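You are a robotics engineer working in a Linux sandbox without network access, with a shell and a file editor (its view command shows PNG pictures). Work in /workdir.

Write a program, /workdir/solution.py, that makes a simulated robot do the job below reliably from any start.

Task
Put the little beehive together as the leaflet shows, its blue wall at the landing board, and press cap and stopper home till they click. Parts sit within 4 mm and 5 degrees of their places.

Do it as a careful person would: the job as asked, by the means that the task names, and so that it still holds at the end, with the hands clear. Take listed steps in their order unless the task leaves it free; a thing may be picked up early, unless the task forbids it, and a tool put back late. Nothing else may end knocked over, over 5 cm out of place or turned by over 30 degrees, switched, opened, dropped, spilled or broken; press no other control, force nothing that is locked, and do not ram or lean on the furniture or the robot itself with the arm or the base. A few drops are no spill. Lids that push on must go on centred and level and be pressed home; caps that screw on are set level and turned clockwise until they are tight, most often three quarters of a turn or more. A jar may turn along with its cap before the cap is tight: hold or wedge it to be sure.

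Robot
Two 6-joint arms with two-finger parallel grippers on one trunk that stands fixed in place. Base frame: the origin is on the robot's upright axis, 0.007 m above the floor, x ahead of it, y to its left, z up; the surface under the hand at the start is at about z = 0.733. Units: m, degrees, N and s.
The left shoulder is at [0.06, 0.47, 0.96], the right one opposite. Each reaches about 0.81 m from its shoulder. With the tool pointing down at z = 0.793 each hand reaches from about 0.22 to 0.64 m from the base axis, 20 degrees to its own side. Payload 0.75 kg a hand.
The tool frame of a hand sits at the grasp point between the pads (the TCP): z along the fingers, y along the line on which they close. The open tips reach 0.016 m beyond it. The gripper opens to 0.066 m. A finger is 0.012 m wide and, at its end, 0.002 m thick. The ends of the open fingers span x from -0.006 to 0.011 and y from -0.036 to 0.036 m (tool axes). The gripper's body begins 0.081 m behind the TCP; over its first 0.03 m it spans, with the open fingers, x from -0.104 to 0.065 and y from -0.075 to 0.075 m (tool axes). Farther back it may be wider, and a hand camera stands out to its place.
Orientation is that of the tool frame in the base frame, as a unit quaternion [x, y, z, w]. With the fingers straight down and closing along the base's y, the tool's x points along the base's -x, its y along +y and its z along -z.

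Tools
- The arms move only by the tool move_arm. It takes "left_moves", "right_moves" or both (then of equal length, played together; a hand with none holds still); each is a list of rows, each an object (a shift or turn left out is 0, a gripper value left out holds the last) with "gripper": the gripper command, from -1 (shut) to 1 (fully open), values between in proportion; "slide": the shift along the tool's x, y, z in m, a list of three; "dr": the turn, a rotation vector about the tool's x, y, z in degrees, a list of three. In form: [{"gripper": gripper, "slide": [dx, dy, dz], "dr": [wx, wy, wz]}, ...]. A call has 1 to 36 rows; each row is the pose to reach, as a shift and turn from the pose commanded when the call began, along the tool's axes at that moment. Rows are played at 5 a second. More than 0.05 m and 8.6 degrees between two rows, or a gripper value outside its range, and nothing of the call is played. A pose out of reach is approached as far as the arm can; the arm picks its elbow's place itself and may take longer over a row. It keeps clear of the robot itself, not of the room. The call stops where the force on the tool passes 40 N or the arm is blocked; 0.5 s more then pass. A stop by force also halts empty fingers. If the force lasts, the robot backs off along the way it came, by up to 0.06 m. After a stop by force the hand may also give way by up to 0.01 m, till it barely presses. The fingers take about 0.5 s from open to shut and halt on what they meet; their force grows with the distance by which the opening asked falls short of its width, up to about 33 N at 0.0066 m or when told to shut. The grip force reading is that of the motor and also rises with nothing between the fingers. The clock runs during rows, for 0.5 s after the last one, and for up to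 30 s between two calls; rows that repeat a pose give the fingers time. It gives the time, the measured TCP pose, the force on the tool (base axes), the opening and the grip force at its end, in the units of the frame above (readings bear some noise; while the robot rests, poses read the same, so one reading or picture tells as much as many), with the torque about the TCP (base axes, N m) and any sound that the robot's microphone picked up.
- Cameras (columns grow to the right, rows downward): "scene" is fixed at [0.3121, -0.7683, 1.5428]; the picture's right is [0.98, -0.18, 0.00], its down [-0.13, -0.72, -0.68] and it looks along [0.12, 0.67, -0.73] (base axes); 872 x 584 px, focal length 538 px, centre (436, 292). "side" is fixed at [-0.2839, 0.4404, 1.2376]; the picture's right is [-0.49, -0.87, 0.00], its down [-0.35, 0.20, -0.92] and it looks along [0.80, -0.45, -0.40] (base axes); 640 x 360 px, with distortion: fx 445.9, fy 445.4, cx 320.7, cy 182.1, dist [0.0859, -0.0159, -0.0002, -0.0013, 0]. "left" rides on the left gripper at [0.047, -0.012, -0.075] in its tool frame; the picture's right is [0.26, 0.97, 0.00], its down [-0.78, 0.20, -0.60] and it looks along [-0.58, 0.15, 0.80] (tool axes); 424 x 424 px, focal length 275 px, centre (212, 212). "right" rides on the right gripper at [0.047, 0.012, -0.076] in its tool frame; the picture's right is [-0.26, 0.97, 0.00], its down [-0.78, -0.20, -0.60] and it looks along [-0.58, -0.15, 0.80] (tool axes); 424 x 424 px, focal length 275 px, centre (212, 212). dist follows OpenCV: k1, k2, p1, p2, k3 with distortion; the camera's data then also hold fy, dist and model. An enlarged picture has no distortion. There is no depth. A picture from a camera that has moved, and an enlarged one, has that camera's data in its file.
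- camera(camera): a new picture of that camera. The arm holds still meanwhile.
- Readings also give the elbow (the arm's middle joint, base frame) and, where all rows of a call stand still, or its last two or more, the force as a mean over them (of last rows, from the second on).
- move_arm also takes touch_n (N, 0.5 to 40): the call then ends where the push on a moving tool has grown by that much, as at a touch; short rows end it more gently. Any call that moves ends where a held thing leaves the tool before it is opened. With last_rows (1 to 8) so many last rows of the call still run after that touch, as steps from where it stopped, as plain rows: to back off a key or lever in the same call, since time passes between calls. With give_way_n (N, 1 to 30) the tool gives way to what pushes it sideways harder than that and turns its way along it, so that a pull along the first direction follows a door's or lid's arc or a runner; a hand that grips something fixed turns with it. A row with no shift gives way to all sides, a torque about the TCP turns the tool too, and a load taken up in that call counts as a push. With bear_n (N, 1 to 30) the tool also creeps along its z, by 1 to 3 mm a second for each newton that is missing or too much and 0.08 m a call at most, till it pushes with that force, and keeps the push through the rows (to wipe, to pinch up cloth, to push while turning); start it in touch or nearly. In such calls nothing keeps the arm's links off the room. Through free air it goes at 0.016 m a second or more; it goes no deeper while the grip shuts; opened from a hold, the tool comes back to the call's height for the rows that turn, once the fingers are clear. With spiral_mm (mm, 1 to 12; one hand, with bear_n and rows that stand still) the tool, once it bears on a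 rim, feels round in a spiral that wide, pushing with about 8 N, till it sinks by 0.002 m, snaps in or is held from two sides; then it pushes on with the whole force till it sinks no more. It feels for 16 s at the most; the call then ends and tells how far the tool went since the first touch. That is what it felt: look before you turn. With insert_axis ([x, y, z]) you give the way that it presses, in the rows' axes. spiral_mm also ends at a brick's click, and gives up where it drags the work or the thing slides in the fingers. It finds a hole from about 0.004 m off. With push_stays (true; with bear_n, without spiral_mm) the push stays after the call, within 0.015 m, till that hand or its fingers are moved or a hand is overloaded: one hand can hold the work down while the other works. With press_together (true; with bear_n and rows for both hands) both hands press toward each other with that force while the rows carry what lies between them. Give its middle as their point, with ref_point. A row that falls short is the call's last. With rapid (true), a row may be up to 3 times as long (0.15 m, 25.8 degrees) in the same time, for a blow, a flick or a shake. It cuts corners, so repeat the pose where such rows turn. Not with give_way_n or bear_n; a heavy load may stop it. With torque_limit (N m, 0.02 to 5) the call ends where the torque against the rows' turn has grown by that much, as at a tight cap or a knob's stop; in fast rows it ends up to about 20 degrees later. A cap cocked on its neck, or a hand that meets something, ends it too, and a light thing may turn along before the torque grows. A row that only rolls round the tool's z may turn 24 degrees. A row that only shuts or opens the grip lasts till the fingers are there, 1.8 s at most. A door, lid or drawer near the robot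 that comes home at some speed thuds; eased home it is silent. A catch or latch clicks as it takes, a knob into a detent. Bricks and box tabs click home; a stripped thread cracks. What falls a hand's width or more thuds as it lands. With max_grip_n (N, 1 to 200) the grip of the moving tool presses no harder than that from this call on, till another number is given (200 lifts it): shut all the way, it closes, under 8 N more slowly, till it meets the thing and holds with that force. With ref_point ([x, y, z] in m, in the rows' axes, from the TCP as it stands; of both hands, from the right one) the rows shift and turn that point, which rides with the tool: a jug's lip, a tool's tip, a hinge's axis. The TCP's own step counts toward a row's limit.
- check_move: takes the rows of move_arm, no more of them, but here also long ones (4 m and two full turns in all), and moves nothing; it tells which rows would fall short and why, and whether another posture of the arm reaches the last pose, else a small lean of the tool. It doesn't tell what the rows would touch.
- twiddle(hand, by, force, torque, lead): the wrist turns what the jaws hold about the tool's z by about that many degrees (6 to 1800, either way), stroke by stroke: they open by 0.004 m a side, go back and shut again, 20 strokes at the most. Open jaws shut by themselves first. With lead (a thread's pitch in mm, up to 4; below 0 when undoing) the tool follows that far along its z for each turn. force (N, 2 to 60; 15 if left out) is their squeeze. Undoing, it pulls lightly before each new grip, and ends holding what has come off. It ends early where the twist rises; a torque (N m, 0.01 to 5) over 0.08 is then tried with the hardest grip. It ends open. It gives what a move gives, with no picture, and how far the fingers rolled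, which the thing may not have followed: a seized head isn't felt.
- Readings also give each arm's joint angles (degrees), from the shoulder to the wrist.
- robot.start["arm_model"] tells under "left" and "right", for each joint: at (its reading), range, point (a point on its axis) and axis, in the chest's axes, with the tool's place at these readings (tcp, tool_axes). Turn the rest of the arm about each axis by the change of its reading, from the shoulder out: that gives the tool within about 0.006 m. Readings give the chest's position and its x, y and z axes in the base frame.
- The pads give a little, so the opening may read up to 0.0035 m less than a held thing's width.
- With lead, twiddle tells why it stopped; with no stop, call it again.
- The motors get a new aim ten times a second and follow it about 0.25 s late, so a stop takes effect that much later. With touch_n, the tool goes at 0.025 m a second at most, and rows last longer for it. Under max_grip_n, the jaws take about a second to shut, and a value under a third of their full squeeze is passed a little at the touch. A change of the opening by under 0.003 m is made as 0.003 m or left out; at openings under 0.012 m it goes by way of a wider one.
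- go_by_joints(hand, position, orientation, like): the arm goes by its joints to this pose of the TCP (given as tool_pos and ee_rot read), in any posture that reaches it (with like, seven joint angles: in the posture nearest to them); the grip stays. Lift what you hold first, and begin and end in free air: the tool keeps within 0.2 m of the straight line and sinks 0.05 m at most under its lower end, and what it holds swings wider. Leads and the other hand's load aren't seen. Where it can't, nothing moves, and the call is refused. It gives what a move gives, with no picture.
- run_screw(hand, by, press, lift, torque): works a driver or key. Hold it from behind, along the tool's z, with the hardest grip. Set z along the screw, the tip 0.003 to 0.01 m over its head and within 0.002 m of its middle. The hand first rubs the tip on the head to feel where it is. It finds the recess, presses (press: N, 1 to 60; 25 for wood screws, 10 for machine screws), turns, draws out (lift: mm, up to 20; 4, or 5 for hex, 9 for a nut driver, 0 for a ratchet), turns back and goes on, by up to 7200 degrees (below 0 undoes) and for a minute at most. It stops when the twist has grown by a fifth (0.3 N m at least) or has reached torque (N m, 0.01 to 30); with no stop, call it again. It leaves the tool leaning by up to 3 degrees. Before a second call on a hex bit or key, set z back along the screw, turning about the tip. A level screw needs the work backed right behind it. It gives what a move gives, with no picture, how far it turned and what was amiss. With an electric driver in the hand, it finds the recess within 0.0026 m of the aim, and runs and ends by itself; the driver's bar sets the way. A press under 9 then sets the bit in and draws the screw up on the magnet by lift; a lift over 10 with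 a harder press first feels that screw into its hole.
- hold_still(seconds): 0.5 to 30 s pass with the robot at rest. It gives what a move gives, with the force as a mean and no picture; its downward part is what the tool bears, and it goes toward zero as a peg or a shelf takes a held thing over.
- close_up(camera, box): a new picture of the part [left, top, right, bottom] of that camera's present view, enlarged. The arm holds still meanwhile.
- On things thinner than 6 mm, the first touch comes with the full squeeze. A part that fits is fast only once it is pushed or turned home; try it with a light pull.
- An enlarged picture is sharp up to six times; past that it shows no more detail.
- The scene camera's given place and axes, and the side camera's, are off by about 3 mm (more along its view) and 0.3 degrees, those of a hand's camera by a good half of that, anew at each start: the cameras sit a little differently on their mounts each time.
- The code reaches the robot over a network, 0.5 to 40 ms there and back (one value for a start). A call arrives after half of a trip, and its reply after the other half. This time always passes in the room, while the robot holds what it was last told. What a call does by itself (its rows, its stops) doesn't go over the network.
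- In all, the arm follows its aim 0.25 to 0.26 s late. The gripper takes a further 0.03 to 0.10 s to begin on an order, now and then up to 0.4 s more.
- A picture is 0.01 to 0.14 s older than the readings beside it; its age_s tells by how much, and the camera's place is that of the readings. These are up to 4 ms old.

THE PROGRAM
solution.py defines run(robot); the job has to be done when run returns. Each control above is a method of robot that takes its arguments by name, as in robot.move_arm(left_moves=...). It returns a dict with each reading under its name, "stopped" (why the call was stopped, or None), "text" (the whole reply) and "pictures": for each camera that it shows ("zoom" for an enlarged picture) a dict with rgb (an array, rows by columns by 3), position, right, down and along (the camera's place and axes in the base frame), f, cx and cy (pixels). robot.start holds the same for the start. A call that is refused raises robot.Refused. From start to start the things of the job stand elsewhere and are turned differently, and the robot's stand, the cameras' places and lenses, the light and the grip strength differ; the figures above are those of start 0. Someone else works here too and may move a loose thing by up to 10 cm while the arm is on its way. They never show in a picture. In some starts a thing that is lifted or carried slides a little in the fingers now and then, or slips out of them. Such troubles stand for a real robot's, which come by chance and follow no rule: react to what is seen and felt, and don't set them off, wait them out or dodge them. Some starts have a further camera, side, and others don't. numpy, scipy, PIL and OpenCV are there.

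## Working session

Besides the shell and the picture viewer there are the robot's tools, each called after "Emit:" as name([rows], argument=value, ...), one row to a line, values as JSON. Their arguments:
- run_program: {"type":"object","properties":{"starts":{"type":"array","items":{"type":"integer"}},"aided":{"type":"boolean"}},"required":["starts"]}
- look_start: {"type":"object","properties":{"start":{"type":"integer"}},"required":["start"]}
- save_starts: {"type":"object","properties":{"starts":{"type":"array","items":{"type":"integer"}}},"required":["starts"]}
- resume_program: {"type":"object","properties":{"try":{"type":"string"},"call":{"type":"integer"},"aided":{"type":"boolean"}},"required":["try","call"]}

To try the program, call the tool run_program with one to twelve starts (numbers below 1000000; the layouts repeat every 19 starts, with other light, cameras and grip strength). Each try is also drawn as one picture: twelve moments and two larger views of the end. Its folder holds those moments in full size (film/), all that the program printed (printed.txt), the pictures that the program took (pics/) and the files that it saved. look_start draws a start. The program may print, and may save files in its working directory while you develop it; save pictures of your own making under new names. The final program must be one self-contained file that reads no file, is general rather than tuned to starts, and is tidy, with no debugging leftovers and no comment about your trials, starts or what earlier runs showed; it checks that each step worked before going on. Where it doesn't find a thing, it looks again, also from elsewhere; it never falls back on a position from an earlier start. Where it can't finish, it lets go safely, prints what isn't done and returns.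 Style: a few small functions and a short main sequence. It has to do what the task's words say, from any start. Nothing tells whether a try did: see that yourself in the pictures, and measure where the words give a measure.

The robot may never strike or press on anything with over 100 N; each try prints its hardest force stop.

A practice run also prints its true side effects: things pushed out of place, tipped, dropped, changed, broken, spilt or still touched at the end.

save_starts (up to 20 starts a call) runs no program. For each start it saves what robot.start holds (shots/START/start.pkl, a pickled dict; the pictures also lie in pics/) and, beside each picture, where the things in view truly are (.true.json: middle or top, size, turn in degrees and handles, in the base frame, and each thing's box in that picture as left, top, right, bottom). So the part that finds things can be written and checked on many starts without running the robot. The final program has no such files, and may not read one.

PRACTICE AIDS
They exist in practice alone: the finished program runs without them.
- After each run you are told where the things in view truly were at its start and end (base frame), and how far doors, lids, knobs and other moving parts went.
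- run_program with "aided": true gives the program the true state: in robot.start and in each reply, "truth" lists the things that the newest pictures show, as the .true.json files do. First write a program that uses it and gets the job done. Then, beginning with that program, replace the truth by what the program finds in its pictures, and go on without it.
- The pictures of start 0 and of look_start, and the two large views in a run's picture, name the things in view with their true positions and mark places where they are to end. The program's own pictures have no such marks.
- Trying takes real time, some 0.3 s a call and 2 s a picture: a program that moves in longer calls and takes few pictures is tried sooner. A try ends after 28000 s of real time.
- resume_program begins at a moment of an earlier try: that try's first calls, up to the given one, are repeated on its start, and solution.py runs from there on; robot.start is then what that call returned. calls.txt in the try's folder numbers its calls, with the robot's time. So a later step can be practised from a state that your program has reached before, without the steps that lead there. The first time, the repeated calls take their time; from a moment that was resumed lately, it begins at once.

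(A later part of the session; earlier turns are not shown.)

```bash
cd /workdir && cat src/i_grasps.py src/l_main.py
```

```text
# ---------------------------------------------------------------- choosing grasps

LIFT, HOVER = 24, 12
HAND_OVER_COST = 3.0
CLOSING = {"x": [turn("z", 90)], "y": [np.eye(4)], "z": [turn("x", 90)], "round": [turn("z", a) for a in range(0, 180, 30)]}


class Grasps:
    """All the ways to pinch a shape: tool poses in its frame, with the widths between the fingers."""

    def __init__(self, name):
        options = [(shift(*point) @ axes, turn("y", tilt) @ turn("z", flip) @ shift(*-PINCH), width, price)
                   for pinches, price in ((PINCHES, 0), (SHALLOW_PINCHES, 4))
                   for axis, width, points in pinches.get(name, ()) for point in points for axes in CLOSING[axis]
                   for tilt in range(0, 360, 15) for flip in (0, 180)]
        at, tool, width, price = map(np.array, zip(*options))
        self.model = Body(name, SHAPES[name], np.eye(4))
        free = self.fits(at @ tool, width)
        self.at, self.tool, self.width, self.price = at[free], tool[free], width[free], price[free]
        self.T = self.at @ self.tool

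    def fits(self, tools, widths):
        return room(placed(tools, hand_balls(widths + 4)), [self.model]) > 0.4 * MM

    def askew(self, degrees):
        """The same grasps with the fingers leaning against the faces that they pinch."""
        tools = self.tool.copy()
        tools[:, 1, 3] -= 6 * MM * tools[:, 2, 2] * np.sin(degrees * DEG)
        return self.at @ turn("x", degrees) @ tools

    @functools.cache
    def spans(self, degrees):
        """The widths that leaning fingers have to get round; infinite where they would reach too deep."""
        spans = np.full(len(self.T), np.inf)
        for extra in range(15, -1, -3):
            spans = np.where(self.fits(self.askew(degrees), self.width + extra), self.width + extra, spans)
        return spans

    def beside(self, hold, width):
        """The cost of each grasp as a second one, while another hand has this hold."""
        coarse = np.r_[0, 1, 5, 8, 11, 13:22, 22, 23, 27, 30, 33, 35:len(hand_balls(0))]
        if not hasattr(self, "balls"):
            self.balls = placed(self.T, hand_balls(self.width + 12)[:, coarse]).astype(np.float32)
        gap = room_between(placed(hold, hand_balls(width + 12)[coarse]).astype(np.float32), self.balls) / MM
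        facing = np.maximum(-self.T[:, :3, 2] @ hold[:3, 2], 0)
        return np.where(gap > 6, (np.maximum(18 - gap, 0) / 9) ** 2 + 2 * facing ** 2 + self.price, np.inf)

    def slippage_cost(self, hold):
        """The cost of a hold for having crept away from the places that are good to pinch."""
        away = np.linalg.norm(self.at[:, :3, 3] - apply(hold, PINCH * MM), axis=1).min() / MM
        return min(0.5 * max(away - 3, 0) ** 2, 12)

    def pairs(self):
        return np.array([self.beside(T, width) for T, width in zip(self.T, self.width)])


grasps_of = functools.cache(Grasps)


def twist_cost(part, holds, tools):
    """How hard its weight twists a part between the fingers."""
    lever = (inv(holds) @ np.r_[part.shape.centre, 1])[..., :3] - PINCH * MM
    torque = np.cross(lever, tools[..., 2, :3]) * HEFT.get(part.name, 0.15)
    return ((torque / [0.12, 0.05, 0.12]) ** 2).sum(-1)


def miss_cost(part):
    """The cost of each grasp for being like one that has failed on this part."""
    holds = grasps_of(part.name).T
    return sum(5 * np.exp(-(((holds - miss) * [1.5, 1.5, 1.5, 40]) ** 2).sum((1, 2))) for miss in part.misses)


def nearness_cost(balls, bodies):
    """The cost of each set of balls for coming near the bodies."""
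    spare = room(balls * [1, 1, 1, 1.1], bodies, 8 * MM) / MM
    return np.where(spare > -1.5, ((8 - spare) / 4.5) ** 2, np.inf)


def tightness(bench, arm, part, tools, gaps):
    """The cost of stacks of tool poses (way point, grasp): for strain, and for coming near other things."""
    q = backward(arm.shoulder, tools)
    cost = strain(q).max(0) + np.where(np.ptp(q, axis=0).max(1) < 80 * DEG, 0, np.inf)
    k = np.nonzero(np.isfinite(cost))[0]
    if len(k):
        hands = hand_balls(gaps[k])
        balls = np.array([arm_balls(arm.shoulder, postures[k], hands) for postures in q])
        cost[k] += nearness_cost(balls, bench.obstacles(part)).max(0)
    return cost


def leans(part):
    """By how much the fingers may lean against the faces that they pinch, each with its cost."""
    if racked(part):  # a wall that is cocked in its pocket would lift the rack along
        return [(degrees, (degrees / 10) ** 2) for degrees in sorted(range(-21, 22, 3), key=abs) if abs(lean_of(part) + degrees) < 10.5]
    most = 35 if part.name in ("wall rack", "roof") else 10 if part.T[2, 2] > 0.99 else 25
    return [(degrees, (degrees / 8) ** 2) for degrees in sorted(range(-most, most + 1, 5), key=abs)]


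def pick_costs(bench, arm, part, lift=LIFT, options=None):
    """For each grasp the cost of taking the part with it, and by how much the fingers have to lean."""
    grasps = grasps_of(part.name)
    cost, lean = np.full(len(grasps.T), np.inf), np.zeros(len(grasps.T))
    for degrees, price in options or leans(part):
        k = np.nonzero((cost > price + 2) & (grasps.spans(degrees) < 60))[0]
        tools = part.T @ grasps.askew(degrees)[k]
        way = np.array([tools, tools @ shift(z=-20), tools @ shift(z=-50), shift(z=lift) @ tools])
        new = tightness(bench, arm, part, way, grasps.spans(degrees)[k] + 8) + price
        new += twist_cost(part, grasps.T[k], tools) * (lift > 0) + 0.5 * (1 + tools[:, 2, 2])
        lean[k], cost[k] = np.where(new < cost[k], degrees, lean[k]), np.minimum(new, cost[k])
    return cost + grasps.price + miss_cost(part), lean


def least_pick_cost(bench, part):
    return min(pick_costs(bench, arm, part)[0].min() for arm in bench.arms)


def slant_cost(part, holds, seat):
    """How ill these holds suit pushing the part straight down into its seat."""
    tools = seat @ holds
    aside = (tools @ np.r_[PINCH * MM, 1])[:, :2] - apply(seat, part.shape.middle)[:2]
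    blind = ("slide" in part.name) & ((holds @ np.r_[LENS * MM, 1])[:, 1] > -20 * MM)  # the wall would hide the rails
    return 6 * (1 + tools[:, 2, 2]) + (aside ** 2).sum(1) / (25 * MM) ** 2 + twist_cost(part, holds, tools) + 7 * blind


def place_costs(bench, arm, part, place, holds, widths):
    """For each hold the cost of setting the part in its place, and the best of the place's equal seats."""
    costs = []
    for seat in place.poses():
        tools = shift(z=place.drop) @ seat @ holds
        cost = slant_cost(part, holds, seat) * (1 if place.base else 0.2)
        k = np.nonzero(cost < 12)[0]
        rise = place.entry - place.drop
        way = np.array([tools, tools @ shift(z=-30), shift(z=rise / 2) @ tools, shift(z=rise + HOVER) @ tools,
                        shift(z=place.entry + HOVER) @ seat @ place.stand_off @ holds])
        cost[cost >= 12] = np.inf
        cost[k] += tightness(bench, arm, part, way[:, k], widths[k] + 5)
        costs.append(cost)
    return np.min(costs, 0), np.argmin(costs, 0)


def onward_costs(bench, part, place, hand_overs):
    """For each arm and grasp the cost of getting the part to its place with at most so many hand-overs."""
    grasps = grasps_of(part.name)
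    direct = {arm: place_costs(bench, arm, part, place, grasps.T, grasps.width)[0] for arm in bench.arms}
    costs = direct
    for _ in range(hand_overs):
        costs = {arm: np.minimum(direct[arm], HAND_OVER_COST + (grasps.pairs + costs[bench.other(arm)]).min(1))
                 for arm in bench.arms}
    return costs


@functools.cache
def meeting_poses():
    """Poses of a tool between the shoulders, high over the table."""
    return np.array([pose(position) @ turn("z", yaw) @ turn("y", 180 - tilt) @ turn("z", roll - yaw)
                     for position in grid((0.33, 0.42, 0.5), (-0.1, 0, 0.1), (0.98, 1.08)) for tilt in (0, 22, 45, 68, 90)
                     for yaw in range(0, 360, 30 if tilt else 360) for roll in range(0, 360, 30)])


def plan_meeting(bench, giver, onward):
    """The taker's best grasp for a hand-over, with the pose at which the giver holds the part out."""
    part, taker = giver.held, bench.other(giver)
    grasps, best = grasps_of(part.name), (np.inf, None, None)
    giving = strain(backward(giver.shoulder, meeting_poses())) + twist_cost(part, giver.hold, meeting_poses())
    middles = meeting_poses() @ inv(giver.hold) @ np.r_[part.shape.middle, 1]
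    giving += np.interp(bench.mat_room()[cells(middles)], (0, 80), (2.5, 0)) + 3 * np.maximum(middles[:, 2] - 0.9, 0)
    tools, giving = meeting_poses()[giving < 6], giving[giving < 6]
    costs = grasps.beside(giver.hold, giver.gap) + onward + miss_cost(part)
    for k in np.argsort(costs)[:40]:
        if costs[k] + 0.5 >= best[0]:
            break
        takes = tools @ inv(giver.hold) @ grasps.T[k]
        q = backward(taker.shoulder, np.array([takes, takes @ shift(z=-55)]))
        total = costs[k] + giving + strain(q).max(0) + twist_cost(part, grasps.T[k], takes)
        total += 0.3 * strain(backward(giver.shoulder, tools @ shift(z=-45))) + 99 * (np.ptp(q, axis=0).max(1) > 1)
        few = np.argsort(total)[:12]
        a = giver.balls(backward(giver.shoulder, tools[few]))
        b = taker.balls(q[0, few], grasps.width[k])
        free = (room(np.hstack([a, b]), bench.obstacles()) > 0.03) & (room_between(a[:, -12:], b[:, -12:]) > 0.03)
        for j in few[free][:1]:
            best = min(best, (total[j], k, tools[j]), key=first)
    if best[0] > 90:
        raise Trouble(f"the {part.name} cannot be passed to the other hand")
    return best[1:]


class Place:
    """Where a part goes: one of several equal seats, on the hive's floor or on the table.

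    Heights over the seat (mm): at entry the part reaches the hive, at mouth the fit gets close, at drop it is let go.
    """

    def __init__(self, name, seats, entry, mouth=0, drop=0, clicks=False):
        self.name, self.seats, self.entry, self.mouth, self.drop, self.clicks = name, seats, entry, mouth, drop, clicks
        slide = "slide" in name  # a slide comes down well clear of its wall, and then with its foot along it
        self.stand_off, self.lean = shift(y=-14 * slide), shift(y=0.6 * slide) @ turn("x", 1.5 * slide)
        self.base, self.part = None, None  # the floor that it is on, and the part that has been set in it
        corners = SHAPES[name].corners
        self.feet = corners[np.abs(corners[:, 2] / MM - (76.4 if name in ("feeder", "frame") else 0)) < 1]

    def poses(self):
        return [seat if self.base is None else self.base.T @ seat for seat in self.seats]

    def holds(self, part):
        """Whether the part sits in one of the seats; a round one may be turned any way, and the slab is loose in its feeder."""
        axes, slack = slice(2 if len(self.seats) > 2 else 0, 3), (9 if self.name == "slab" else 3.8) * MM
        return any(np.linalg.norm(apply(seat, part.shape.middle) - part.middle) < slack
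                   and (apply(part.T, self.feet) - apply(seat, self.feet))[:, 2].max() < 1.1 * slack
                   and np.linalg.norm((seat - part.T)[:3, axes], axis=0).max() < 4.8 * DEG for seat in self.poses())


def ways(count, seat):
    return [seat @ turn("z", 360 * k / count) for k in range(count)]


FRONT, BACK = shift(0, -63, 30), shift(0, 63, 30) @ turn("z", 180)
LEAFLET = [
    Place("white wall", [BACK], 105, 105), Place("blue wall", [FRONT], 105, 105),
    *(Place("end wall", ways(2, shift(x, 0, 30) @ turn("z", 90)), 105, 105) for x in (-101, 101)),
    Place("yellow slide", [FRONT @ shift(y=-5.5)], 48, 48, drop=28),
    Place("green slide", [BACK @ shift(y=-5.5)], 55, 55, drop=35),
    Place("feeder", ways(2, shift(70, 0, 40.4)), 95, 18.6),
    Place("slab", ways(2, shift(70, 0, 43.4)), 82, 82, drop=18),
    *(Place("frame", ways(2, shift(x, 0, 40.4)), 95, 18.6) for x in (-70, 35, -35, 0)),
    Place("crown board", [shift(0, 0, 125.4)], 10, 10),
    Place("cage", ways(12, shift(-17.5, 0, 78.6)), 52, 52),
    Place("stopper", ways(12, shift(70, 0, 125.4)), 4.7, 4.7, clicks=True),
    Place("cap", ways(12, shift(-17.5, 0, 141)), 8, 8, clicks=True),
    Place("roof", ways(2, shift(0, 0, 122.5)), 32.5, 12.5),
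]
# ---------------------------------------------------------------- the job

def free_hand(bench, arm):
    """After a mishap: finds out whether a hand still has its part, and gets it clear of things."""
    part = arm.held
    if part:
        arm.grip(0)
        if arm.clicked:
            part.base = bench.floor
        if arm.gap > 0.8 and part.base is arm:
            lift_clear(bench, arm, 96)
            return locate(bench, part, swings(arm, arm.hold))
        arm.held = None
        if part.base is arm:
            bench.lose(part)
    if clearance(bench, arm, backward(arm.shoulder, arm.T[None]))[0] < 15 * MM:
        let_go(bench, arm, part)
    if arm.T[2, 3] < bench.table.T[2, 3] + 0.18:
        lift_clear(bench, arm, 96)


def recover(bench):
    for arm in sorted(bench.arms, key=lambda arm: arm.held is not None):
        free_hand(bench, arm)
    take_stock(bench)


def persist(bench, step, *arguments):
    """Does a step, and after each mishap sorts things out and tries it again; tells whether it got done."""
    for attempt in range(10):
        try:
            if attempt:
                recover(bench)
            step(bench, *arguments)
            return True
        except (Trouble, bench.robot.Refused) as trouble:
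            print(trouble)
    return False


def empty_hands(bench, wanted=None):
    """Puts down what the hands hold, but for the wanted part."""
    for arm in bench.arms:
        if arm.held not in (None, wanted) and not set_aside(bench, arm.held, footprint(HIVE, [bench.floor.T]), bench.floor.T):
            raise Trouble(f"there is no room for the {arm.held.name}")


def fill(bench, place):
    """Gets a part of the right kind into a place of the hive."""
    spare = [part for part in bench.named(place.name) if all(part is not other.part for other in LEAFLET)]
    if not spare:
        raise Trouble(f"the {place.name} is not to be seen")
    place.base = bench.floor
    part = max(spare, key=lambda part: (part.base is place.base, part.base in bench.arms, not part.base, part.middle[0]))
    if not place.holds(part) or place.clicks and not any(arm.clicked for arm in bench.arms):
        empty_hands(bench, part)
        bring_hive(bench, part, place)
        bring_part(bench, part)
        set_in(bench, fetch(bench, part, place), place)
    place.part, part.base, bench.urgency = part, place.base, 1
    for arm in bench.arms:
        arm.clicked = False


def stand_back(bench):
    for arm in bench.arms:
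        park(bench, arm)


def run(robot):
    bench = Bench(robot)
    if persist(bench, survey):
        for place in LEAFLET:
            if not persist(bench, fill, place):
                break
    for step in (empty_hands, put_rack_back, stand_back):
        persist(bench, step)
    missing = [place.name for place in LEAFLET if not place.part]
    print("Not fitted: " + ", ".join(missing) if missing else "The hive is put together.")
```

```bash
cd /workdir && cat src/j_handling.py
```

```text
# ---------------------------------------------------------------- taking and passing on

def opening(bench, part, tool, width):
    """The finger gap that leaves the most room both inside and outside the fingers."""
    gaps = np.minimum(width + np.arange(5, 28, 2), 66)
    balls = placed(tool, hand_balls(gaps))
    outside, own = room(balls, bench.obstacles(part)) / MM, room(balls, [part] if part else []) / MM
    inside = (gaps - width) / 2 - 2 * (np.maximum.accumulate(own) - own)
    return gaps[np.argmax(np.minimum(outside + 1, inside) + gaps / 50)]


def look_among(bench, part, guesses, seats=()):
    """Looks which of several guessed poses a part has; gives its support."""
    return bench.look(part, around(np.vstack([apply(T, part.shape.corners) for T in guesses]), 0), 3, guesses, seats)[part]


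def swings(arm, hold):
    """The poses that a part may have come to by sliding and swinging between the fingers."""
    return [arm.T @ shift(*PINCH) @ turn("y", swing) @ shift(z=min(abs(swing), 3)) @ shift(*-PINCH) @ inv(hold)
            for swing in (0, -15, 15, -32, 32, -50, 50, -70, 70)]


def confirm(bench, part, points=None, scale=1.0):
    """Looks at a part, and complains if it or a thing near it does not show where it should be."""
    before = part.base.hold if part.base in bench.arms else None
    support = bench.look(part, points, scale)
    if before is not None:
        slipped = lambda: max(np.divide(apart(before @ shift(*PINCH), part.base.hold @ shift(*PINCH)), (5, 8))) > 1
        if slipped() or support[part][0] < 0.2 and support[part][1] > 30:
            support[part] = look_among(bench, part, [part.T, *swings(part.base, before)])
        if slipped():
            raise Trouble(f"the {part.name} has shifted in the fingers")
    near = [body for body in bench.resting(part)
            if not body.base and np.linalg.norm(body.middle - part.middle) < body.shape.radius + 0.15]
    for body in (part, *near):
        if astray(support[body]) and astray(bench.look(body, scale=4)[body]):
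            raise Trouble(f"the {body.name} is not where it was")


def locate(bench, part, guesses):
    look_among(bench, part, guesses)
    confirm(bench, part, scale=2)


def pinch(bench, arm, part, k, lean=0):
    """Brings the open fingers round a part by one of its grasps, looking on the way, and shuts them."""
    grasps = grasps_of(part.name)
    grasp, width = grasps.askew(lean)[k], grasps.spans(lean)[k]
    gap = opening(bench, part, part.T @ grasp, width)
    part.misses.append(grasp)
    travel(bench, arm, part.T @ grasp @ shift(z=-50), gap)
    confirm(bench, part, scale=3)
    arm.glide(part.T @ grasp @ shift(z=-22))
    confirm(bench, part, around(apply(part.T @ grasp, PINCH * MM), 30))
    arm.settle(part.T @ grasp @ shift(z=-20), [PINCH * MM], (gap - width) / 4 + 0.5, 3)
    arm.glide(part.T @ grasp, 8, free=False)
    if arm.settle(part.T @ grasp, [PINCH * MM], 1.5, 2, free=False) > 4:
        raise Trouble(f"the fingers do not get round the {part.name}")
    arm.grip(0)
    if not max(grasps.width[k] - 4, 0.8) < arm.gap < width + 3:
        arm.grip(gap)
        raise Trouble(f"the fingers missed the {part.name}")
    part.misses.pop()
    if racked(part) and lean:
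        slant = lean_of(part) + lean
        part.T = leaning(part, np.clip(slant, -8, 8))
        arm.glide(part.T @ grasps.askew(slant - lean_of(part))[k], 4, free=False)


def seize(arm, part, k):
    """Notes that the part is now in the hand, with the pinched place squarely between the fingers."""
    at = grasps_of(part.name).at[k]
    A = inv(arm.T) @ part.T @ at
    swing = Rotation.align_vectors([(0, np.sign(A[1, 1]), 0)], [A[:3, 1]])[0].as_rotvec()
    arm.held, arm.hold, part.base = part, at @ inv(nudged(A, np.r_[0, -A[1, 3], 0, swing])), arm


def let_go(bench, arm, part):
    """Opens the fingers as far as there is room, and draws them back."""
    arm.held = None
    arm.grip(opening(bench, part, arm.T, arm.gap + 1))
    arm.glide(arm.T @ shift(z=-32), 10)


def lift_clear(bench, arm, least=LIFT):
    """Raises the hand by at least so much if it can, and on till its load is free of the things about it."""
    tools = np.array([shift(z=height) for height in range(0, 140, 12)]) @ arm.T
    tools = tools[:max(np.isfinite(np.cumsum(strain(backward(arm.shoulder, tools)))).sum(), 3)]
    tools = tools[min(least // 12, len(tools) - 1):]
    spare = room(placed(tools @ inv(arm.hold), arm.held.shape.balls), bench.obstacles(), 20 * MM) if arm.held else 0
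    if least or np.argmax(spare):
        arm.glide(tools[np.argmax(spare)], 6, free=False)


def take(bench, arm, part, k, lean):
    """Picks a part up with one of its grasps; if what it stood in comes along, it is put back."""
    pinch(bench, arm, part, k, lean)
    base, rest, low = part.base, part.T, arm.T
    seize(arm, part, k)
    lift_clear(bench, arm)
    if base and astray(bench.look(base)[base]):
        arm.glide(low, 4, free=False)
        part.base, part.T, part.misses = base, rest, [*part.misses, arm.hold]
        let_go(bench, arm, part)
        raise Trouble(f"the {part.name} sticks in the {base.name}")
    confirm(bench, part, scale=2)
    lift_clear(bench, arm, 0)


def hand_over(bench, giver, onward):
    """Passes a part to the other hand, which takes it by the grasp that is best for what follows."""
    part, taker = giver.held, bench.other(giver)
    k, meeting = plan_meeting(bench, giver, onward)
    park(bench, taker)
    travel(bench, giver, meeting)
    pinch(bench, taker, part, k)
    seize(taker, part, k)
    let_go(bench, giver, part)
    park(bench, giver)
    return taker


def fetch(bench, part, place):
    """Gets a part into a hand that can set it in its place."""
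    grasps = grasps_of(part.name)
    if part.base not in bench.arms:
        confirm(bench, part, scale=3)
        onward = onward_costs(bench, part, place, 3)
        picks = {arm: pick_costs(bench, arm, part) for arm in bench.arms}
        arm = min(bench.arms, key=lambda arm: (picks[arm][0] + onward[arm]).min())
        costs = picks[arm][0] + onward[arm]
        if not np.isfinite(costs.min()):
            bench.urgency *= 2
            raise Trouble(f"the {part.name} is out of reach")
        park(bench, bench.other(arm))
        take(bench, arm, part, costs.argmin(), picks[arm][1][costs.argmin()])
    for later in (2, 1, 0, 0):
        arm = part.base
        onward = onward_costs(bench, part, place, later)[bench.other(arm)]
        direct = place_costs(bench, arm, part, place, arm.hold[None], np.array([arm.gap]))[0][0]
        if direct + grasps.slippage_cost(arm.hold) <= HAND_OVER_COST + 1 + (grasps.beside(arm.hold, arm.gap) + onward).min():
            break
        hand_over(bench, arm, onward)
    return part.base


# ---------------------------------------------------------------- setting parts in

def put_down(bench, arm, place):
    """Sets the held part on the table."""
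    part = arm.held
    seat = place.poses()[place_costs(bench, arm, part, place, arm.hold[None], np.array([arm.gap]))[1][0]]
    travel(bench, arm, shift(z=place.entry + HOVER) @ seat @ arm.hold)
    confirm(bench, part, scale=3)
    arm.glide(shift(z=-2) @ seat @ arm.hold, 5, free=False)
    part.base, part.T = None, seat
    let_go(bench, arm, part)
    confirm(bench, part, scale=3)


def bear_down(arm, limit):
    """Pushes straight down, ever harder, till there is a click or the force reaches the limit, and eases off again."""
    rest, ordered, J = arm.aim, backward(arm.origin, arm.aim), jacobian(arm.shoulder, arm.q)
    torque = -(J[:3] + np.cross(J[3:].T, arm.T[:3, :3] @ PINCH * MM).T)[2]
    for newtons in range(3, 48, 3):
        if arm.clicked or np.linalg.norm(arm.force) > limit:
            break
        arm.send(line(arm.aim, forward(arm.origin, ordered + newtons * torque / STIFFNESS)[0], 4, 2))
        log('press', newtons, arm.force, arm.T[:3, 3] * 1e3)
    arm.send(line(arm.aim, rest, 10, 4))


def top_of(part):
    """The point of a part's surface straight over its middle."""
    column = np.r_[part.middle, 0] + np.outer(np.arange(60, -60, -0.25) * MM, (0, 0, 1, 0))
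    return column[np.argmax(room(column[:, None], [part]) <= 0), :3]


def touch_top(bench, arm, part, attitude):
    """Sets the tips of the shut fingers on top of a part."""
    above = lambda height: shift(z=height) @ pose(top_of(part), attitude) @ shift(*-PINCH)
    travel(bench, arm, above(25))
    arm.grip(0)
    confirm(bench, part, scale=2)
    arm.settle(above(8), [PINCH * MM], 1.5, 4)
    arm.glide(above(0), 3, free=False)


class Insertion:
    """The way of a held part into the seat that suits the hand best."""

    def __init__(self, bench, arm, place):
        self.bench, self.arm, self.place, self.part = bench, arm, place, arm.held
        self.choice = place_costs(bench, arm, arm.held, place, arm.hold[None], np.array([arm.gap]))[1][0]

    @property
    def seat(self):
        return self.place.poses()[self.choice]

    def tool(self, height):
        return shift(z=height) @ self.seat @ self.place.lean @ self.arm.hold

    def feet(self):
        """How far the part's feet are from where they belong (mm)."""
        return (apply(self.part.T, self.place.feet) - apply(self.seat, self.place.feet)) / MM

    def approach(self):
        travel(self.bench, self.arm, shift(z=self.place.entry + HOVER) @ self.seat @ self.place.stand_off @ self.arm.hold)
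        confirm(self.bench, self.part, scale=3)
        if self.place.entry > self.place.mouth:
            self.arm.settle(self.tool(self.place.entry + 6), apply(inv(self.arm.hold), [(0, 0, 0)]), (1.5, 1.5, 5), 3)

    def enter(self):
        """Tries the mouth, aiming against each miss, till the part's feet are in."""
        arm, mouth, aim = self.arm, self.place.mouth, np.zeros(2)
        look = lambda: confirm(self.bench, self.part, around(apply(shift(z=mouth) @ self.seat, self.place.feet), 22))
        for attempt in range(8):
            aside = shift(*aim + self.bench.random.normal(size=2) * 0.2 * max(attempt - 2, 0))
            arm.glide(aside @ self.tool(mouth + 5), 10)
            look()
            arm.settle(aside @ self.tool(mouth + 3), apply(inv(arm.hold), self.place.feet), (0.7, 0.7, 2))
            arm.glide(aside @ self.tool(mouth - 8), 3, free=False)
            look()
            log('   mouth', offset(self.seat, self.part.T) * SC, self.feet()[:, 2].max() - mouth, aside[:2, 3] * 1e3)
            if arm.clicked or self.feet()[:, 2].max() < mouth - 3.2 and np.abs(self.feet()[:, :2]).max() < 4:
                return
            aim = np.clip(0.6 * (aim - self.feet()[:, :2].mean(0)), -1.5, 1.5)
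        raise Trouble(f"the {self.part.name} does not go in")

    def sink(self):
        """Lowers the part to its seat, or to where it may drop the rest of the way; where it sticks, it is eased and aimed anew."""
        arm, drop = self.arm, self.place.drop
        for beyond in (2, 4, 7, 12):
            arm.glide(self.tool(drop - beyond), 8, free=False)
            confirm(self.bench, self.part)
            height = self.feet()[:, 2].max()
            log('   down', offset(self.seat, self.part.T) * SC, self.arm.force, height)
            if arm.clicked or height < 1.2 * drop + 3 + 3 * self.place.clicks or beyond == 12:
                break
            arm.glide(self.tool(height + 3), 4, free=False)
            arm.settle(self.tool(height + 2), apply(inv(arm.hold), self.place.feet), (0.7, 0.7, 3), 4, free=False)

    def check(self):
        """Looks whether the part that was let go has stayed, from elsewhere too if it hardly shows."""
        bench, part = self.bench, self.part
        if self.arm.thudded:
            bench.lose(part)
            raise Trouble(f"the {part.name} has fallen")
        guesses = [self.seat, *line(self.seat, part.T, 12, 90)]
        if look_among(bench, part, guesses, [self.seat])[1] < 50 or not self.place.holds(part):
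            park(bench, self.arm)
            for _ in outlooks_on(bench, [part.middle]):
                look_among(bench, part, guesses, [self.seat])
                confirm(bench, part, scale=0.5)
        confirm(bench, part, scale=0.5)


def set_in(bench, arm, place):
    """Lowers the held part into its place, presses it home if it is one that clicks, and lets it go."""
    part, way = arm.held, Insertion(bench, arm, place)
    way.approach()
    way.enter()
    way.sink()
    if place.clicks:
        bear_down(arm, 27)
    part.base, arm.thudded, attitude = place.base, False, arm.T[:3, :3]
    let_go(bench, arm, part)
    way.check()
    if place.clicks and not arm.clicked:
        touch_top(bench, arm, part, attitude)
        bear_down(arm, 36)
        arm.glide(shift(z=30) @ arm.T)
    log('   SEATED', part.name, (inv(way.seat) @ part.T)[:3, 3] * 1e3, offset(way.seat, part.T)[3:] / DEG, arm.clicked)
    if not place.holds(part) or place.clicks and not arm.clicked:
        raise Trouble(f"the {part.name} does not sit right")
```

```bash
cd /workdir && cat src/k_dragging.py
```

```text
# ---------------------------------------------------------------- drawing things within reach

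FOOTING = {"floor": 115, "wall rack": 90, "roof": 120}  # how far the friction under a thing reaches from its middle (mm)
OUT_OF_REACH, PULL_COST, BARRED, STEPS = 25, 3, 500, 26
WEDGING = (18, 25, 32, 39)  # fingers that lean so far wedge a wall in its rack, so that it does not climb out


def wrists(tools):
    return tools[..., :3, 3] - HAND_LENGTH * tools[..., :3, 2]


@functools.cache
def placing_needs(place):
    """Where over the floor a wrist may be to set a part in, and at what cost."""
    part, grasps = Body(place.name, SHAPES[place.name], np.eye(4)), grasps_of(place.name)
    hive = [Body("floor", SHAPES["floor"], np.eye(4))]
    hive += [Body(done.name, SHAPES[done.name], done.seats[0]) for done in LEAFLET[:LEAFLET.index(place)]]
    hands, options = hand_balls(grasps.width + 5), []
    for seat in place.seats[:2]:
        cost = grasps.price + slant_cost(part, grasps.T, seat) + nearness_cost(placed(shift(z=place.drop) @ seat @ grasps.T, hands), hive)
        options.append(np.c_[wrists(shift(z=place.entry + HOVER) @ seat @ grasps.T), cost][cost < cost.min() + 5])
    return np.unique(np.vstack(options).round(3), axis=0)


def picking_needs(bench, part, ground, options=None, chosen=True):
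    """Where over its ground a wrist may be to pinch a part, and at what cost."""
    grasps, needs = grasps_of(part.name), []
    for degrees, price in options or leans(part):
        k = np.isfinite(grasps.spans(degrees)) & chosen
        tools, hands = part.T @ grasps.askew(degrees)[k], hand_balls(grasps.spans(degrees)[k] + 8)
        cost = nearness_cost(placed(tools, hands), [bench.table, *(b for b in bench.group(ground) if b is not part)])
        cost += 2 * price + grasps.price[k] + twist_cost(part, grasps.T[k], tools) * (not options) + 4 * (1 + tools[:, 2, 2]) ** 2
        needs.append(np.c_[wrists(inv(ground.T) @ tools), cost][cost < 2 * OUT_OF_REACH])
    return np.unique(np.vstack(needs).round(3), axis=0)


def reach_cost(arms, needs, poses):
    """For each pose of a level ground, how hard it is for the arms to meet all these needs."""
    if len(poses) > 2000:
        return np.concatenate([reach_cost(arms, needs, half) for half in np.array_split(poses, 2)])
    shoulders = np.array([arm.shoulder for arm in arms]) - poses[:, None, :3, 3]
    shoulders, total = np.float32(shoulders @ poses[:, :3, :3]), 0
    for options in map(np.float32, needs):
        at = options[:, :3]
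        span = np.sqrt((shoulders ** 2).sum(2)[..., None] + (at ** 2).sum(1) - 2 * shoulders @ at.T)
        span += 2.3 * np.maximum(shoulders[:1, :, 2:] - at[:, 2] + 0.02, 0) ** 2  # the upper arm does not go below the level
        over = np.maximum(span - 0.545, 0)
        total += (options[:, 3] + np.where(span < 0.592, (over / 0.028) ** 2, OUT_OF_REACH + 300 * (over - 0.04))).min((1, 2), initial=1e4)
    return total


class Handle:
    """A place by which an arm can drag a thing, with all its grips and the cost of taking each of them now."""

    def __init__(self, bench, ground, arm, part, options, costs, here):
        grasps = grasps_of(part.name)
        self.arm, self.part, self.point = arm, part, (inv(ground.T) @ part.T @ grasps.at[here.argmax()])[:3, 3]
        fitting = np.isfinite([grasps.spans(lean) for lean, _ in options]) & here
        self.costs, self.grips = costs[fitting], [(k, options[j][0]) for j, k in zip(*np.nonzero(fitting))]
        self.holds = np.vstack([inv(ground.T) @ part.T @ grasps.askew(lean)[k] for (lean, _), k in zip(options, fitting)])
        self.needs = picking_needs(bench, part, ground, options, here)

    def best_grip(self, poses, obstacles):
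        """The best grip to begin with, how many of these poses it reaches, and how many all grips together reach."""
        postures = backward(self.arm.shoulder, poses @ self.holds[:, None])
        clear = np.isfinite(strain(postures))
        clear[clear] = room(self.arm.balls(postures[clear], 30), obstacles) > 8 * MM
        reached = np.cumprod(clear, 1).sum(1)
        best = np.argmin(self.costs + (reached < len(poses)) * PULL_COST + 10 / (reached + 0.01))
        return (self.arm, self.part, *self.grips[best]), reached[best], np.cumprod(clear.sum(0) > 2).sum()


def drag_handles(bench, ground):
    """The best places by which a thing can be dragged."""
    parts, found = [body for body in bench.group(ground) if body.name.endswith(("floor", "roof", "wall", "rack", "board"))], []
    for part, arm in itertools.product(parts, bench.arms):
        options, places = [(degrees, price / 3) for degrees, price in leans(part)], grasps_of(part.name).at[:, :3, 3]
        if racked(part):
            options = [(int(sign * slant - lean_of(part)), (slant - WEDGING[0]) / 3) for slant in WEDGING for sign in (-1, 1)]
        costs = np.array([pick_costs(bench, arm, part, 0, [option])[0] for option in options])
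        for here in (places == np.unique(places, axis=0)[:, None]).all(2):
            found.append((costs[:, here].min(), arm, part, options, costs, here))
    return [Handle(bench, ground, *rest) for cost, *rest in sorted(found, key=first)[:10] if np.isfinite(cost)]


def spots(poses, points):
    """Where over the table these points of a stack of frames are, as complex numbers."""
    return ((poses[..., :2, :3] @ points[..., None])[..., 0] + poses[..., :2, 3]) @ [1, 1j]


def drawn(ground, poses, points, steps):
    """The poses that a thing comes to when a point of it is drawn by a short step."""
    hand = spots(poses, points)
    lever = hand - spots(poses, ground.shape.centre)
    swing = (lever.conj() * steps).imag / ((FOOTING[ground.name] * MM) ** 2 + np.abs(lever) ** 2)
    origin, M = hand * (1 - np.exp(1j * swing)) + steps, np.zeros_like(poses) + np.eye(4)
    M[..., :3, :3], M[..., 0, 3], M[..., 1, 3] = about("z", swing), origin.real, origin.imag
    return M @ poses


def trail(ground, point, steps):
    return np.array(list(itertools.accumulate(steps, lambda T, step: drawn(ground, T, point, step), initial=ground.T))[1:])


class Hindrances:
    """The things on the table and the mat's edge (None), as a dragged thing meets them, with the price of each."""

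    def __init__(self, bench, ground, movable):
        self.rim = outline(ground.shape, ground.T)
        self.bodies = [None, *(body for body in bench.resting(*bench.group(ground)) if not body.base)]
        maps = [distances(footprint(body.shape, [body.T])) if body else bench.mat_room() for body in self.bodies]
        self.maps = np.int8(np.clip(np.stack(maps, -1), -99, 99))
        self.prices = np.array([3 + min(least_pick_cost(bench, body), BARRED) + (body.shape.radius / (38 * MM)) ** 2
                                if body in movable else BARRED for body in self.bodies])
        self.elbow_room = [40 if body in movable and body.shape.radius < 0.1 else 0 for body in self.bodies]
        self.at_first = self.gaps(ground.T)

    def gaps(self, poses):
        return self.maps[cells(placed(np.float32(poses), self.rim))].min(-2)

    def met(self, poses, step):
        """Which of them are in the way to these poses, and which would be too near if the thing stayed there."""
        gaps = self.gaps(poses)
        return gaps < np.minimum(self.at_first - 4 + step / 2, 12), gaps < np.minimum(self.at_first - 4, self.elbow_room)


def spread_drags(ground, handles, hindrances, random):
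    """Grows the ways to drag a thing step by step. Gives for each pose its handle, its way, its cost and what has to go."""
    choice = np.repeat(np.arange(len(handles)), 12)
    poses, course = np.tile(ground.T, (len(choice), 1, 1)), np.arange(len(choice)) * 30 * DEG
    struck, ways = np.zeros((len(choice), 1), bool), np.zeros((len(choice), STEPS), int)
    points, effort, seen = np.array([handle.point for handle in handles]), np.zeros(len(choice)), np.zeros(0)
    toil = PULL_COST + (points - ground.shape.middle)[choice, 2] / (60 * MM)
    for step in range(STEPS):
        k = np.repeat(np.arange(len(choice)), 12000 // max(len(choice), 1))
        choice, course, effort, ways = choice[k], course[k] + random.normal(0, 0.35, len(k)), effort[k], ways[k]
        poses = drawn(ground, poses[k], points[choice], 15 * MM * np.exp(1j * course))
        middles, (passing, staying) = spots(poses, ground.shape.middle), hindrances.met(poses, step)
        pushing = np.cos(course - np.angle(middles - spots(poses, points[choice])))
        struck, toil = struck[k] | passing, toil[k] + 0.1 + 0.04 * step + 0.3 * np.maximum(pushing, 0)
        yaws, prices = np.arctan2(poses[:, 1, 0], poses[:, 0, 0]), struck @ hindrances.prices
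        marks = np.c_[middles.real, middles.imag, yaws, course, choice, prices] / [0.01, 0.01, 0.08, 1.5, 1, 5]
        marks = np.rint(marks) @ 200.0 ** np.arange(6)
        k = np.argsort(toil + 0.3 * effort)
        k = k[np.unique(marks[k], return_index=True)[1]]
        k = random.permutation(k[(prices[k] < BARRED) & ~np.isin(marks[k], seen)])[:4000]
        for j, handle in enumerate(handles):
            mine = k[choice[k] == j]
            effort[mine] = np.maximum(effort[mine], reach_cost([handle.arm], [handle.needs], poses[mine]))
        k = k[effort[k] < OUT_OF_REACH]
        choice, course, effort, ways, poses, struck, toil = (values[k] for values in (choice, course, effort, ways, poses, struck, toil))
        ways[:, step:], seen = len(seen) + np.arange(len(k))[:, None], np.r_[seen, marks[k]]
        yield poses, choice, ways, toil + 0.3 * effort + (struck | staying[k]) @ hindrances.prices, struck | staying[k]


def later_pick_cost(bench, part, site):
    """How hard a part will be to pick up once the hive stands at this site."""
    later = copy.copy(bench)
    later.bodies = [Body("hive", HIVE, site), *(body for body in bench.bodies if body.name not in ("floor", part.name))]
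    return least_pick_cost(later, part)


class Goal:
    """What a thing is dragged for: a quick estimate of what its poses cost, and a check of the pose that it has."""

    def __init__(self, ground, estimate, enough, check=lambda: 0):
        self.ground, self.estimate, self.enough, self.check = ground, estimate, enough, check

    def cost(self, bench, T):
        group, now = bench.group(self.ground), self.ground.T
        move(group, T)
        checked = self.check()
        move(group, now)
        return max(checked, self.estimate(T[None])[0])


def plan_drag(bench, goal, movable):
    """The best way to drag a thing; None if there is no need or no gain.

    Gives the first grip, the poses of the whole way, how many of them that grip reaches, and the loose things in the way.
    """
    ground, now = goal.ground, goal.cost(bench, goal.ground.T)
    if now * bench.urgency < goal.enough or not (handles := drag_handles(bench, ground)):
        return None
    hindrances = Hindrances(bench, ground, movable)
    poses, choice, ways, cost, struck = map(np.concatenate, zip(*spread_drags(ground, handles, hindrances, bench.random)))
    cost, after = cost / bench.urgency, goal.estimate(poses)
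    near = lambda k: np.linalg.norm((poses - poses[k])[:, :2, ::3] * [0.15, 1], axis=(1, 2)) < 22 * MM
    for _ in range(120):
        if (cost + after).min(initial=now) >= 0.9 * now:
            break
        end = np.argmin(cost + after)
        way, loose = np.unique(ways[end]), list(itertools.compress(hindrances.bodies, struck[end]))
        grip, reached, covered = handles[choice[end]].best_grip(poses[way], [TRUNK, *bench.resting(*bench.group(ground), *loose)])
        if (stuck := max(covered, reached) if reached > 1 else reached) < len(way):
            cost[(near(way[stuck])[ways] if stuck > 2 else ways == way[stuck]).any(1) & (choice == choice[end])] = np.inf
        elif (truly := goal.cost(bench, poses[end])) > after[end] + 2:
            after = np.maximum(after, truly * near(end))
        else:
            log('   drag plan', ground.name, 'merit %.1f from %.1f' % (truly, now), offset(ground.T, poses[end])[[0, 1, 5]] * SC[[0, 1, 5]], reached, 'of', len(way), 'try', _, len(poses), [b.name for b in loose])
            return grip, poses[way], reached, loose
    return None


def pull(arm, ground, holds, stage, lead):
    """Takes the finger tips through some spots, by the first of the holds that reaches; gives where the thing should get to."""
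    start, handle = spots(arm.T, PINCH * MM), apply(holds[0], PINCH * MM)
    steps = np.diff([start, *stage])
    ahead = start - spots(ground.T, handle) + lead * steps / np.abs(steps)
    tools = np.array([pose((at.real, at.imag, -MM)) for at in ahead]) @ trail(ground, handle, steps) @ holds[:, None]
    tools = tools[np.argmin(np.maximum(np.linalg.norm(wrists(tools) - arm.shoulder, axis=2).max(1), 0.59))]
    arm.follow([arm.joints_for(T) for a, b in zip([arm.T, *tools], tools) for T in line(a, b, 8, 4)], free=False)
    log('   pulled', arm.force, 'gap', arm.gap, 'lead', lead * 1e3, 'short', np.round((stage[-1] - spots(arm.T, PINCH * MM)) * 1e3))
    arm.follow([arm.q], free=False)
    end = spots(arm.T, PINCH * MM)
    short = ((stage[-1] - end) * abs(steps[-1]) / steps[-1]).real
    return trail(ground, handle, np.full(4, (end - start) / 4))[-1], np.clip(lead + 0.8 * short, 0, 25 * MM)


def drag(bench, ground, grip, poses):
    """Pinches a thing and draws it over the mat by stages, looking after each; the wrist turns along with it."""
    arm, part, k, lean = grip
    grasps, lead = grasps_of(part.name), 5 * MM
    park(bench, bench.other(arm))
    slant = lean_of(part) + lean if racked(part) else lean
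    pinch(bench, arm, part, k, lean)
    slants = np.linspace(np.copysign(WEDGING[0], slant), slant, 5) - lean_of(part) if racked(part) else np.linspace(0, slant, 5)
    holds = inv(ground.T) @ part.T @ np.array([grasps.askew(degrees)[k] for degrees in slants])
    handle = apply(holds[0], PINCH * MM)
    slips = ([shift(y=y) for y in (0, -15, 15, -30, 30)] if racked(part)
             else [pose(handle) @ turn("z", yaw) @ pose(-handle) for yaw in (0, -4, 4)])
    for done, stage in enumerate(np.split(spots(poses, handle), range(2, len(poses), 4))):
        ahead = np.array([ground.T, *trail(ground, handle, np.diff([spots(ground.T, handle), *stage]))])
        spare = room(placed(ahead, ground.shape.balls), bench.resting(*bench.group(ground)), 7 * MM)
        if done and spare.min() < spare[0] - 3 * MM:
            break
        T, lead = pull(arm, ground, holds, stage, lead)
        locate(bench, ground, [T @ slip for slip in slips])
    let_go(bench, arm, part)
    locate(bench, ground, [ground.T @ slip for slip in slips])
    log('   DRAGGED', offset(poses[-1], ground.T) * SC)


# ---------------------------------------------------------------- making room

def free_seats(bench, arm, part, attitude, swept):
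    """Poses on the bare mat, clear of the swept area and apart from each other, that suit a part, with their costs."""
    taken = np.any([footprint(body.shape, [body.T]) for body in bench.resting(part)], 0)
    spare = np.minimum(np.minimum(distances(swept) - 10, distances(taken)), bench.mat_room() - 15 + part.shape.radius / (6 * MM))
    turned = [bench.table.T @ turn("z", heading(part.T @ inv(attitude)) + yaw) @ attitude for yaw in range(-90, 91, 15)]
    seats = (np.array([pose(spot) for spot in GROUND[::4, ::4][spare[::4, ::4] > 20]])[:, None] @ turned).reshape(-1, 4, 4)
    gap = spare[cells(placed(np.float32(seats), outline(part.shape, attitude)))].min(1)
    few = bench.random.permutation(np.nonzero(gap > 12)[0])[:3000]
    seats, gap, model = seats[few], gap[few], Body(part.name, part.shape, turned[0])
    cost = reach_cost([arm], [picking_needs(bench, model, bench.table)], seats @ inv(model.T) @ bench.table.T)
    cost += (np.maximum(50 - gap, 0) / 25) ** 2 + np.linalg.norm((seats - part.T) * [0.3, 0.3, 0.3, 4], axis=(1, 2))
    for _ in range(30):
        if cost.min(initial=np.inf) < 15:
            k = cost.argmin()
            yield cost[k], seats[k]
            cost[np.linalg.norm((seats - seats[k]) * ([part.shape.radius / 2] * 3 + [1]), axis=(1, 2)) < 40 * MM] = np.inf


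def waiting_place(bench, part, swept, site):
    """The spot on the table from which a part can best be fetched later, with the cost of putting it there."""
    grasps, best = grasps_of(part.name), (np.inf, None)
    attitudes = [max(lying(part.shape), key=lambda T: T[2, :3] @ part.T[2, :3]), attitudes_of(part.name, fallen=False)[0]]
    builder = min(bench.arms, key=lambda arm: np.linalg.norm(arm.shoulder - site[:3, 3]))
    for arm in [part.base] if part.base in bench.arms else [builder, bench.other(builder)]:
        holds, widths, picks = ((arm.hold[None], np.array([arm.gap]), np.zeros(1)) if arm.held is part
                                else (grasps.T, grasps.width, pick_costs(bench, arm, part)[0]))
        picks += HAND_OVER_COST * (arm is not builder)
        few = picks < picks.min() + 6
        for cost, seat in itertools.chain(*(free_seats(bench, arm, part, attitude, swept) for attitude in attitudes)):
            if cost + picks.min() < best[0]:
                place = Place(part.name, [seat], entry=10)
                cost += (picks[few] + place_costs(bench, arm, part, place, holds[few], widths[few])[0]).min()
                if cost < best[0]:
                    best = min(best, (cost + later_pick_cost(bench, Body(part.name, part.shape, seat), site), place), key=first)
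    return best


def set_aside(bench, part, swept, site):
    """Gets a loose thing out of the swept area and out of the hive's shadow; tells whether it was moved."""
    cost, place = waiting_place(bench, part, swept, site)
    if part.name == "roof" and not part.base and cost > 8:
        goal, away = picking_goal(bench, part, site), distances(swept)
        overlap = lambda poses: np.maximum(20 - away[cells(placed(np.float32(poses), outline(part.shape, part.T)))].min(1), 0)
        if bring(bench, Goal(part, lambda poses: goal.estimate(poses) + 2 * overlap(poses), 10, goal.check), swept):
            return True
    if place:
        put_down(bench, fetch(bench, part, place), place)
    return place is not None


def fetch_hemmed_in(bench, swept, site):
    """Moves the loose parts that would be much harder to get at once the hive stands at this site."""
    for part in bench.loose():
        if later_pick_cost(bench, part, site) > least_pick_cost(bench, part) + 5:
            set_aside(bench, part, swept, site)


def bring(bench, goal, reserved=False):
    """Drags a thing, in as many pulls as are of use, to where its pose has the least cost; tells whether it was moved."""
    ground, movable, moved = goal.ground, bench.loose(), False
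    for _ in range(8):
        if not (plan := plan_drag(bench, goal, movable)):
            break
        grip, poses, reached, loose = plan
        swept, site = footprint(ground.shape, poses) | reserved, poses[-1] if ground is bench.floor else bench.floor.T
        for part in sorted(loose, key=lambda body: (body.shape.radius < 0.1, body.name == "roof", least_pick_cost(bench, body))):
            if not set_aside(bench, part, swept, site):
                movable.remove(part)
                break
        else:
            if ground is bench.floor:
                fetch_hemmed_in(bench, swept, site)
            drag(bench, ground, grip, poses[:reached])
            moved = True
    return moved


def picking_goal(bench, ground, site):
    """To get at the roof, or at all the walls in their rack, with the hive at this site."""
    parts = bench.group(ground)[1:] or [ground]
    needs = [picking_needs(bench, part, ground) for part in parts]
    ground.home = ground.T if ground.home is None else ground.home
    return Goal(ground, lambda poses: reach_cost(bench.arms, needs, poses) + racked(parts[0]) * straying_cost(ground, poses), 10,
                lambda: sum(min(later_pick_cost(bench, part, site), OUT_OF_REACH) for part in parts))


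def rack_way(bench):
    """A map of where the wall rack would be drawn if the hive were out of the way."""
    without = copy.copy(bench)
    without.bodies = bench.resting(bench.floor)
    plans = [plan_drag(without, picking_goal(without, rack, np.eye(4)), without.loose()) for rack in bench.named("wall rack")]
    return footprint(SHAPES["wall rack"], [T for plan in plans if plan for T in plan[1]])


def bring_hive(bench, part, place):
    """Sees to it that the arms get to the hive's empty places, this one above all, and to the parts round it."""
    floor, needs = bench.floor, [placing_needs(empty) for empty in LEAFLET if not empty.part]
    reach = lambda poses: 1.5 * reach_cost(bench.arms, needs, poses)
    check = lambda: 2 * min(OUT_OF_REACH, *map(np.min, onward_costs(bench, part, place, 0).values()))
    if len(bench.group(floor)) > 1:
        bring(bench, Goal(floor, reach, 1.8 * OUT_OF_REACH, check))
    else:
        away = distances(rack_way(bench))
        bring(bench, Goal(floor, lambda poses: reach(poses) + np.maximum(160 - away[cells(poses[:, :3, 3])], 0) / 2, 26, check))
        fetch_hemmed_in(bench, footprint(floor.shape, [floor.T]), floor.T)


def draw_clear(bench, part):
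    """Presses on a flat part that the fingers cannot get round, and draws it to where they can."""
    others, mat, ends = bench.resting(part), bench.mat_room(), []
    for length, angle in itertools.product((25, 45, 70), range(0, 360, 30)):
        way = np.array(line(part.T, shift(*turn("z", angle)[:3, 0] * length) @ part.T, 5, 5))
        spare = room(placed(np.array([part.T, *way]), part.shape.balls), others, 5 * MM)
        if spare.min() > spare[0] - MM and mat[cells(apply(way[-1], part.shape.middle))] > 15:
            moved = Body(part.name, part.shape, way[-1])
            ends.append((later_pick_cost(bench, moved, bench.floor.T) + length / 100, way[-1] @ inv(part.T)))
    cost, step = min(ends, key=first, default=(np.inf, None))
    if cost + PULL_COST / bench.urgency < least_pick_cost(bench, part):
        tools = np.array([pose(top_of(part), T[:3, :3]) @ shift(*-PINCH) for T in meeting_poses()[:300]])
        costs = np.array([tightness(bench, arm, part, np.array([tools, step @ tools, shift(z=30) @ tools]), np.zeros(len(tools)))
                          for arm in bench.arms]) + 5 * (1 + tools[:, 2, 2])
        if np.isfinite(costs.min()):
            arm = bench.arms[costs.min(1).argmin()]
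            park(bench, bench.other(arm))
            touch_top(bench, arm, part, tools[costs.min(0).argmin(), :3, :3])
            pressed = shift(z=-6) @ arm.T
            arm.follow([arm.joints_for(T) for T in (pressed, *line(pressed, step @ pressed, 5, 5))], free=False)
            arm.glide(shift(z=30) @ arm.T)
            locate(bench, part, line(part.T, step @ part.T, 15, 5)[::-1])


def bring_part(bench, part):
    """Gets a part to where it can be picked up."""
    ground = part.base or part
    if ground not in bench.arms and ground.name in ("wall rack", "roof"):
        bring(bench, picking_goal(bench, ground, bench.floor.T))
    if not part.base and least_pick_cost(bench, part) * bench.urgency > 8:
        draw_clear(bench, part)


def straying_cost(body, poses):
    """The cost of leaving a thing that is no part of the hive away from where it stood."""
    away = np.linalg.norm((poses - body.home) @ np.r_[body.shape.middle, 1], axis=1) / (30 * MM)
    turned = np.linalg.norm((poses - body.home)[:, :2, 0], axis=1) / (18 * DEG)
    excess = np.maximum(np.maximum(away, turned) - 1, 0)
    return np.minimum(12 * excess, 4) + 0.3 * excess


def put_rack_back(bench):
    """Slides the emptied wall rack back to where it stood."""
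    for rack in bench.named("wall rack"):
        if rack.home is not None:
            bring(bench, Goal(rack, lambda poses: 10 * straying_cost(rack, poses), 35))
```

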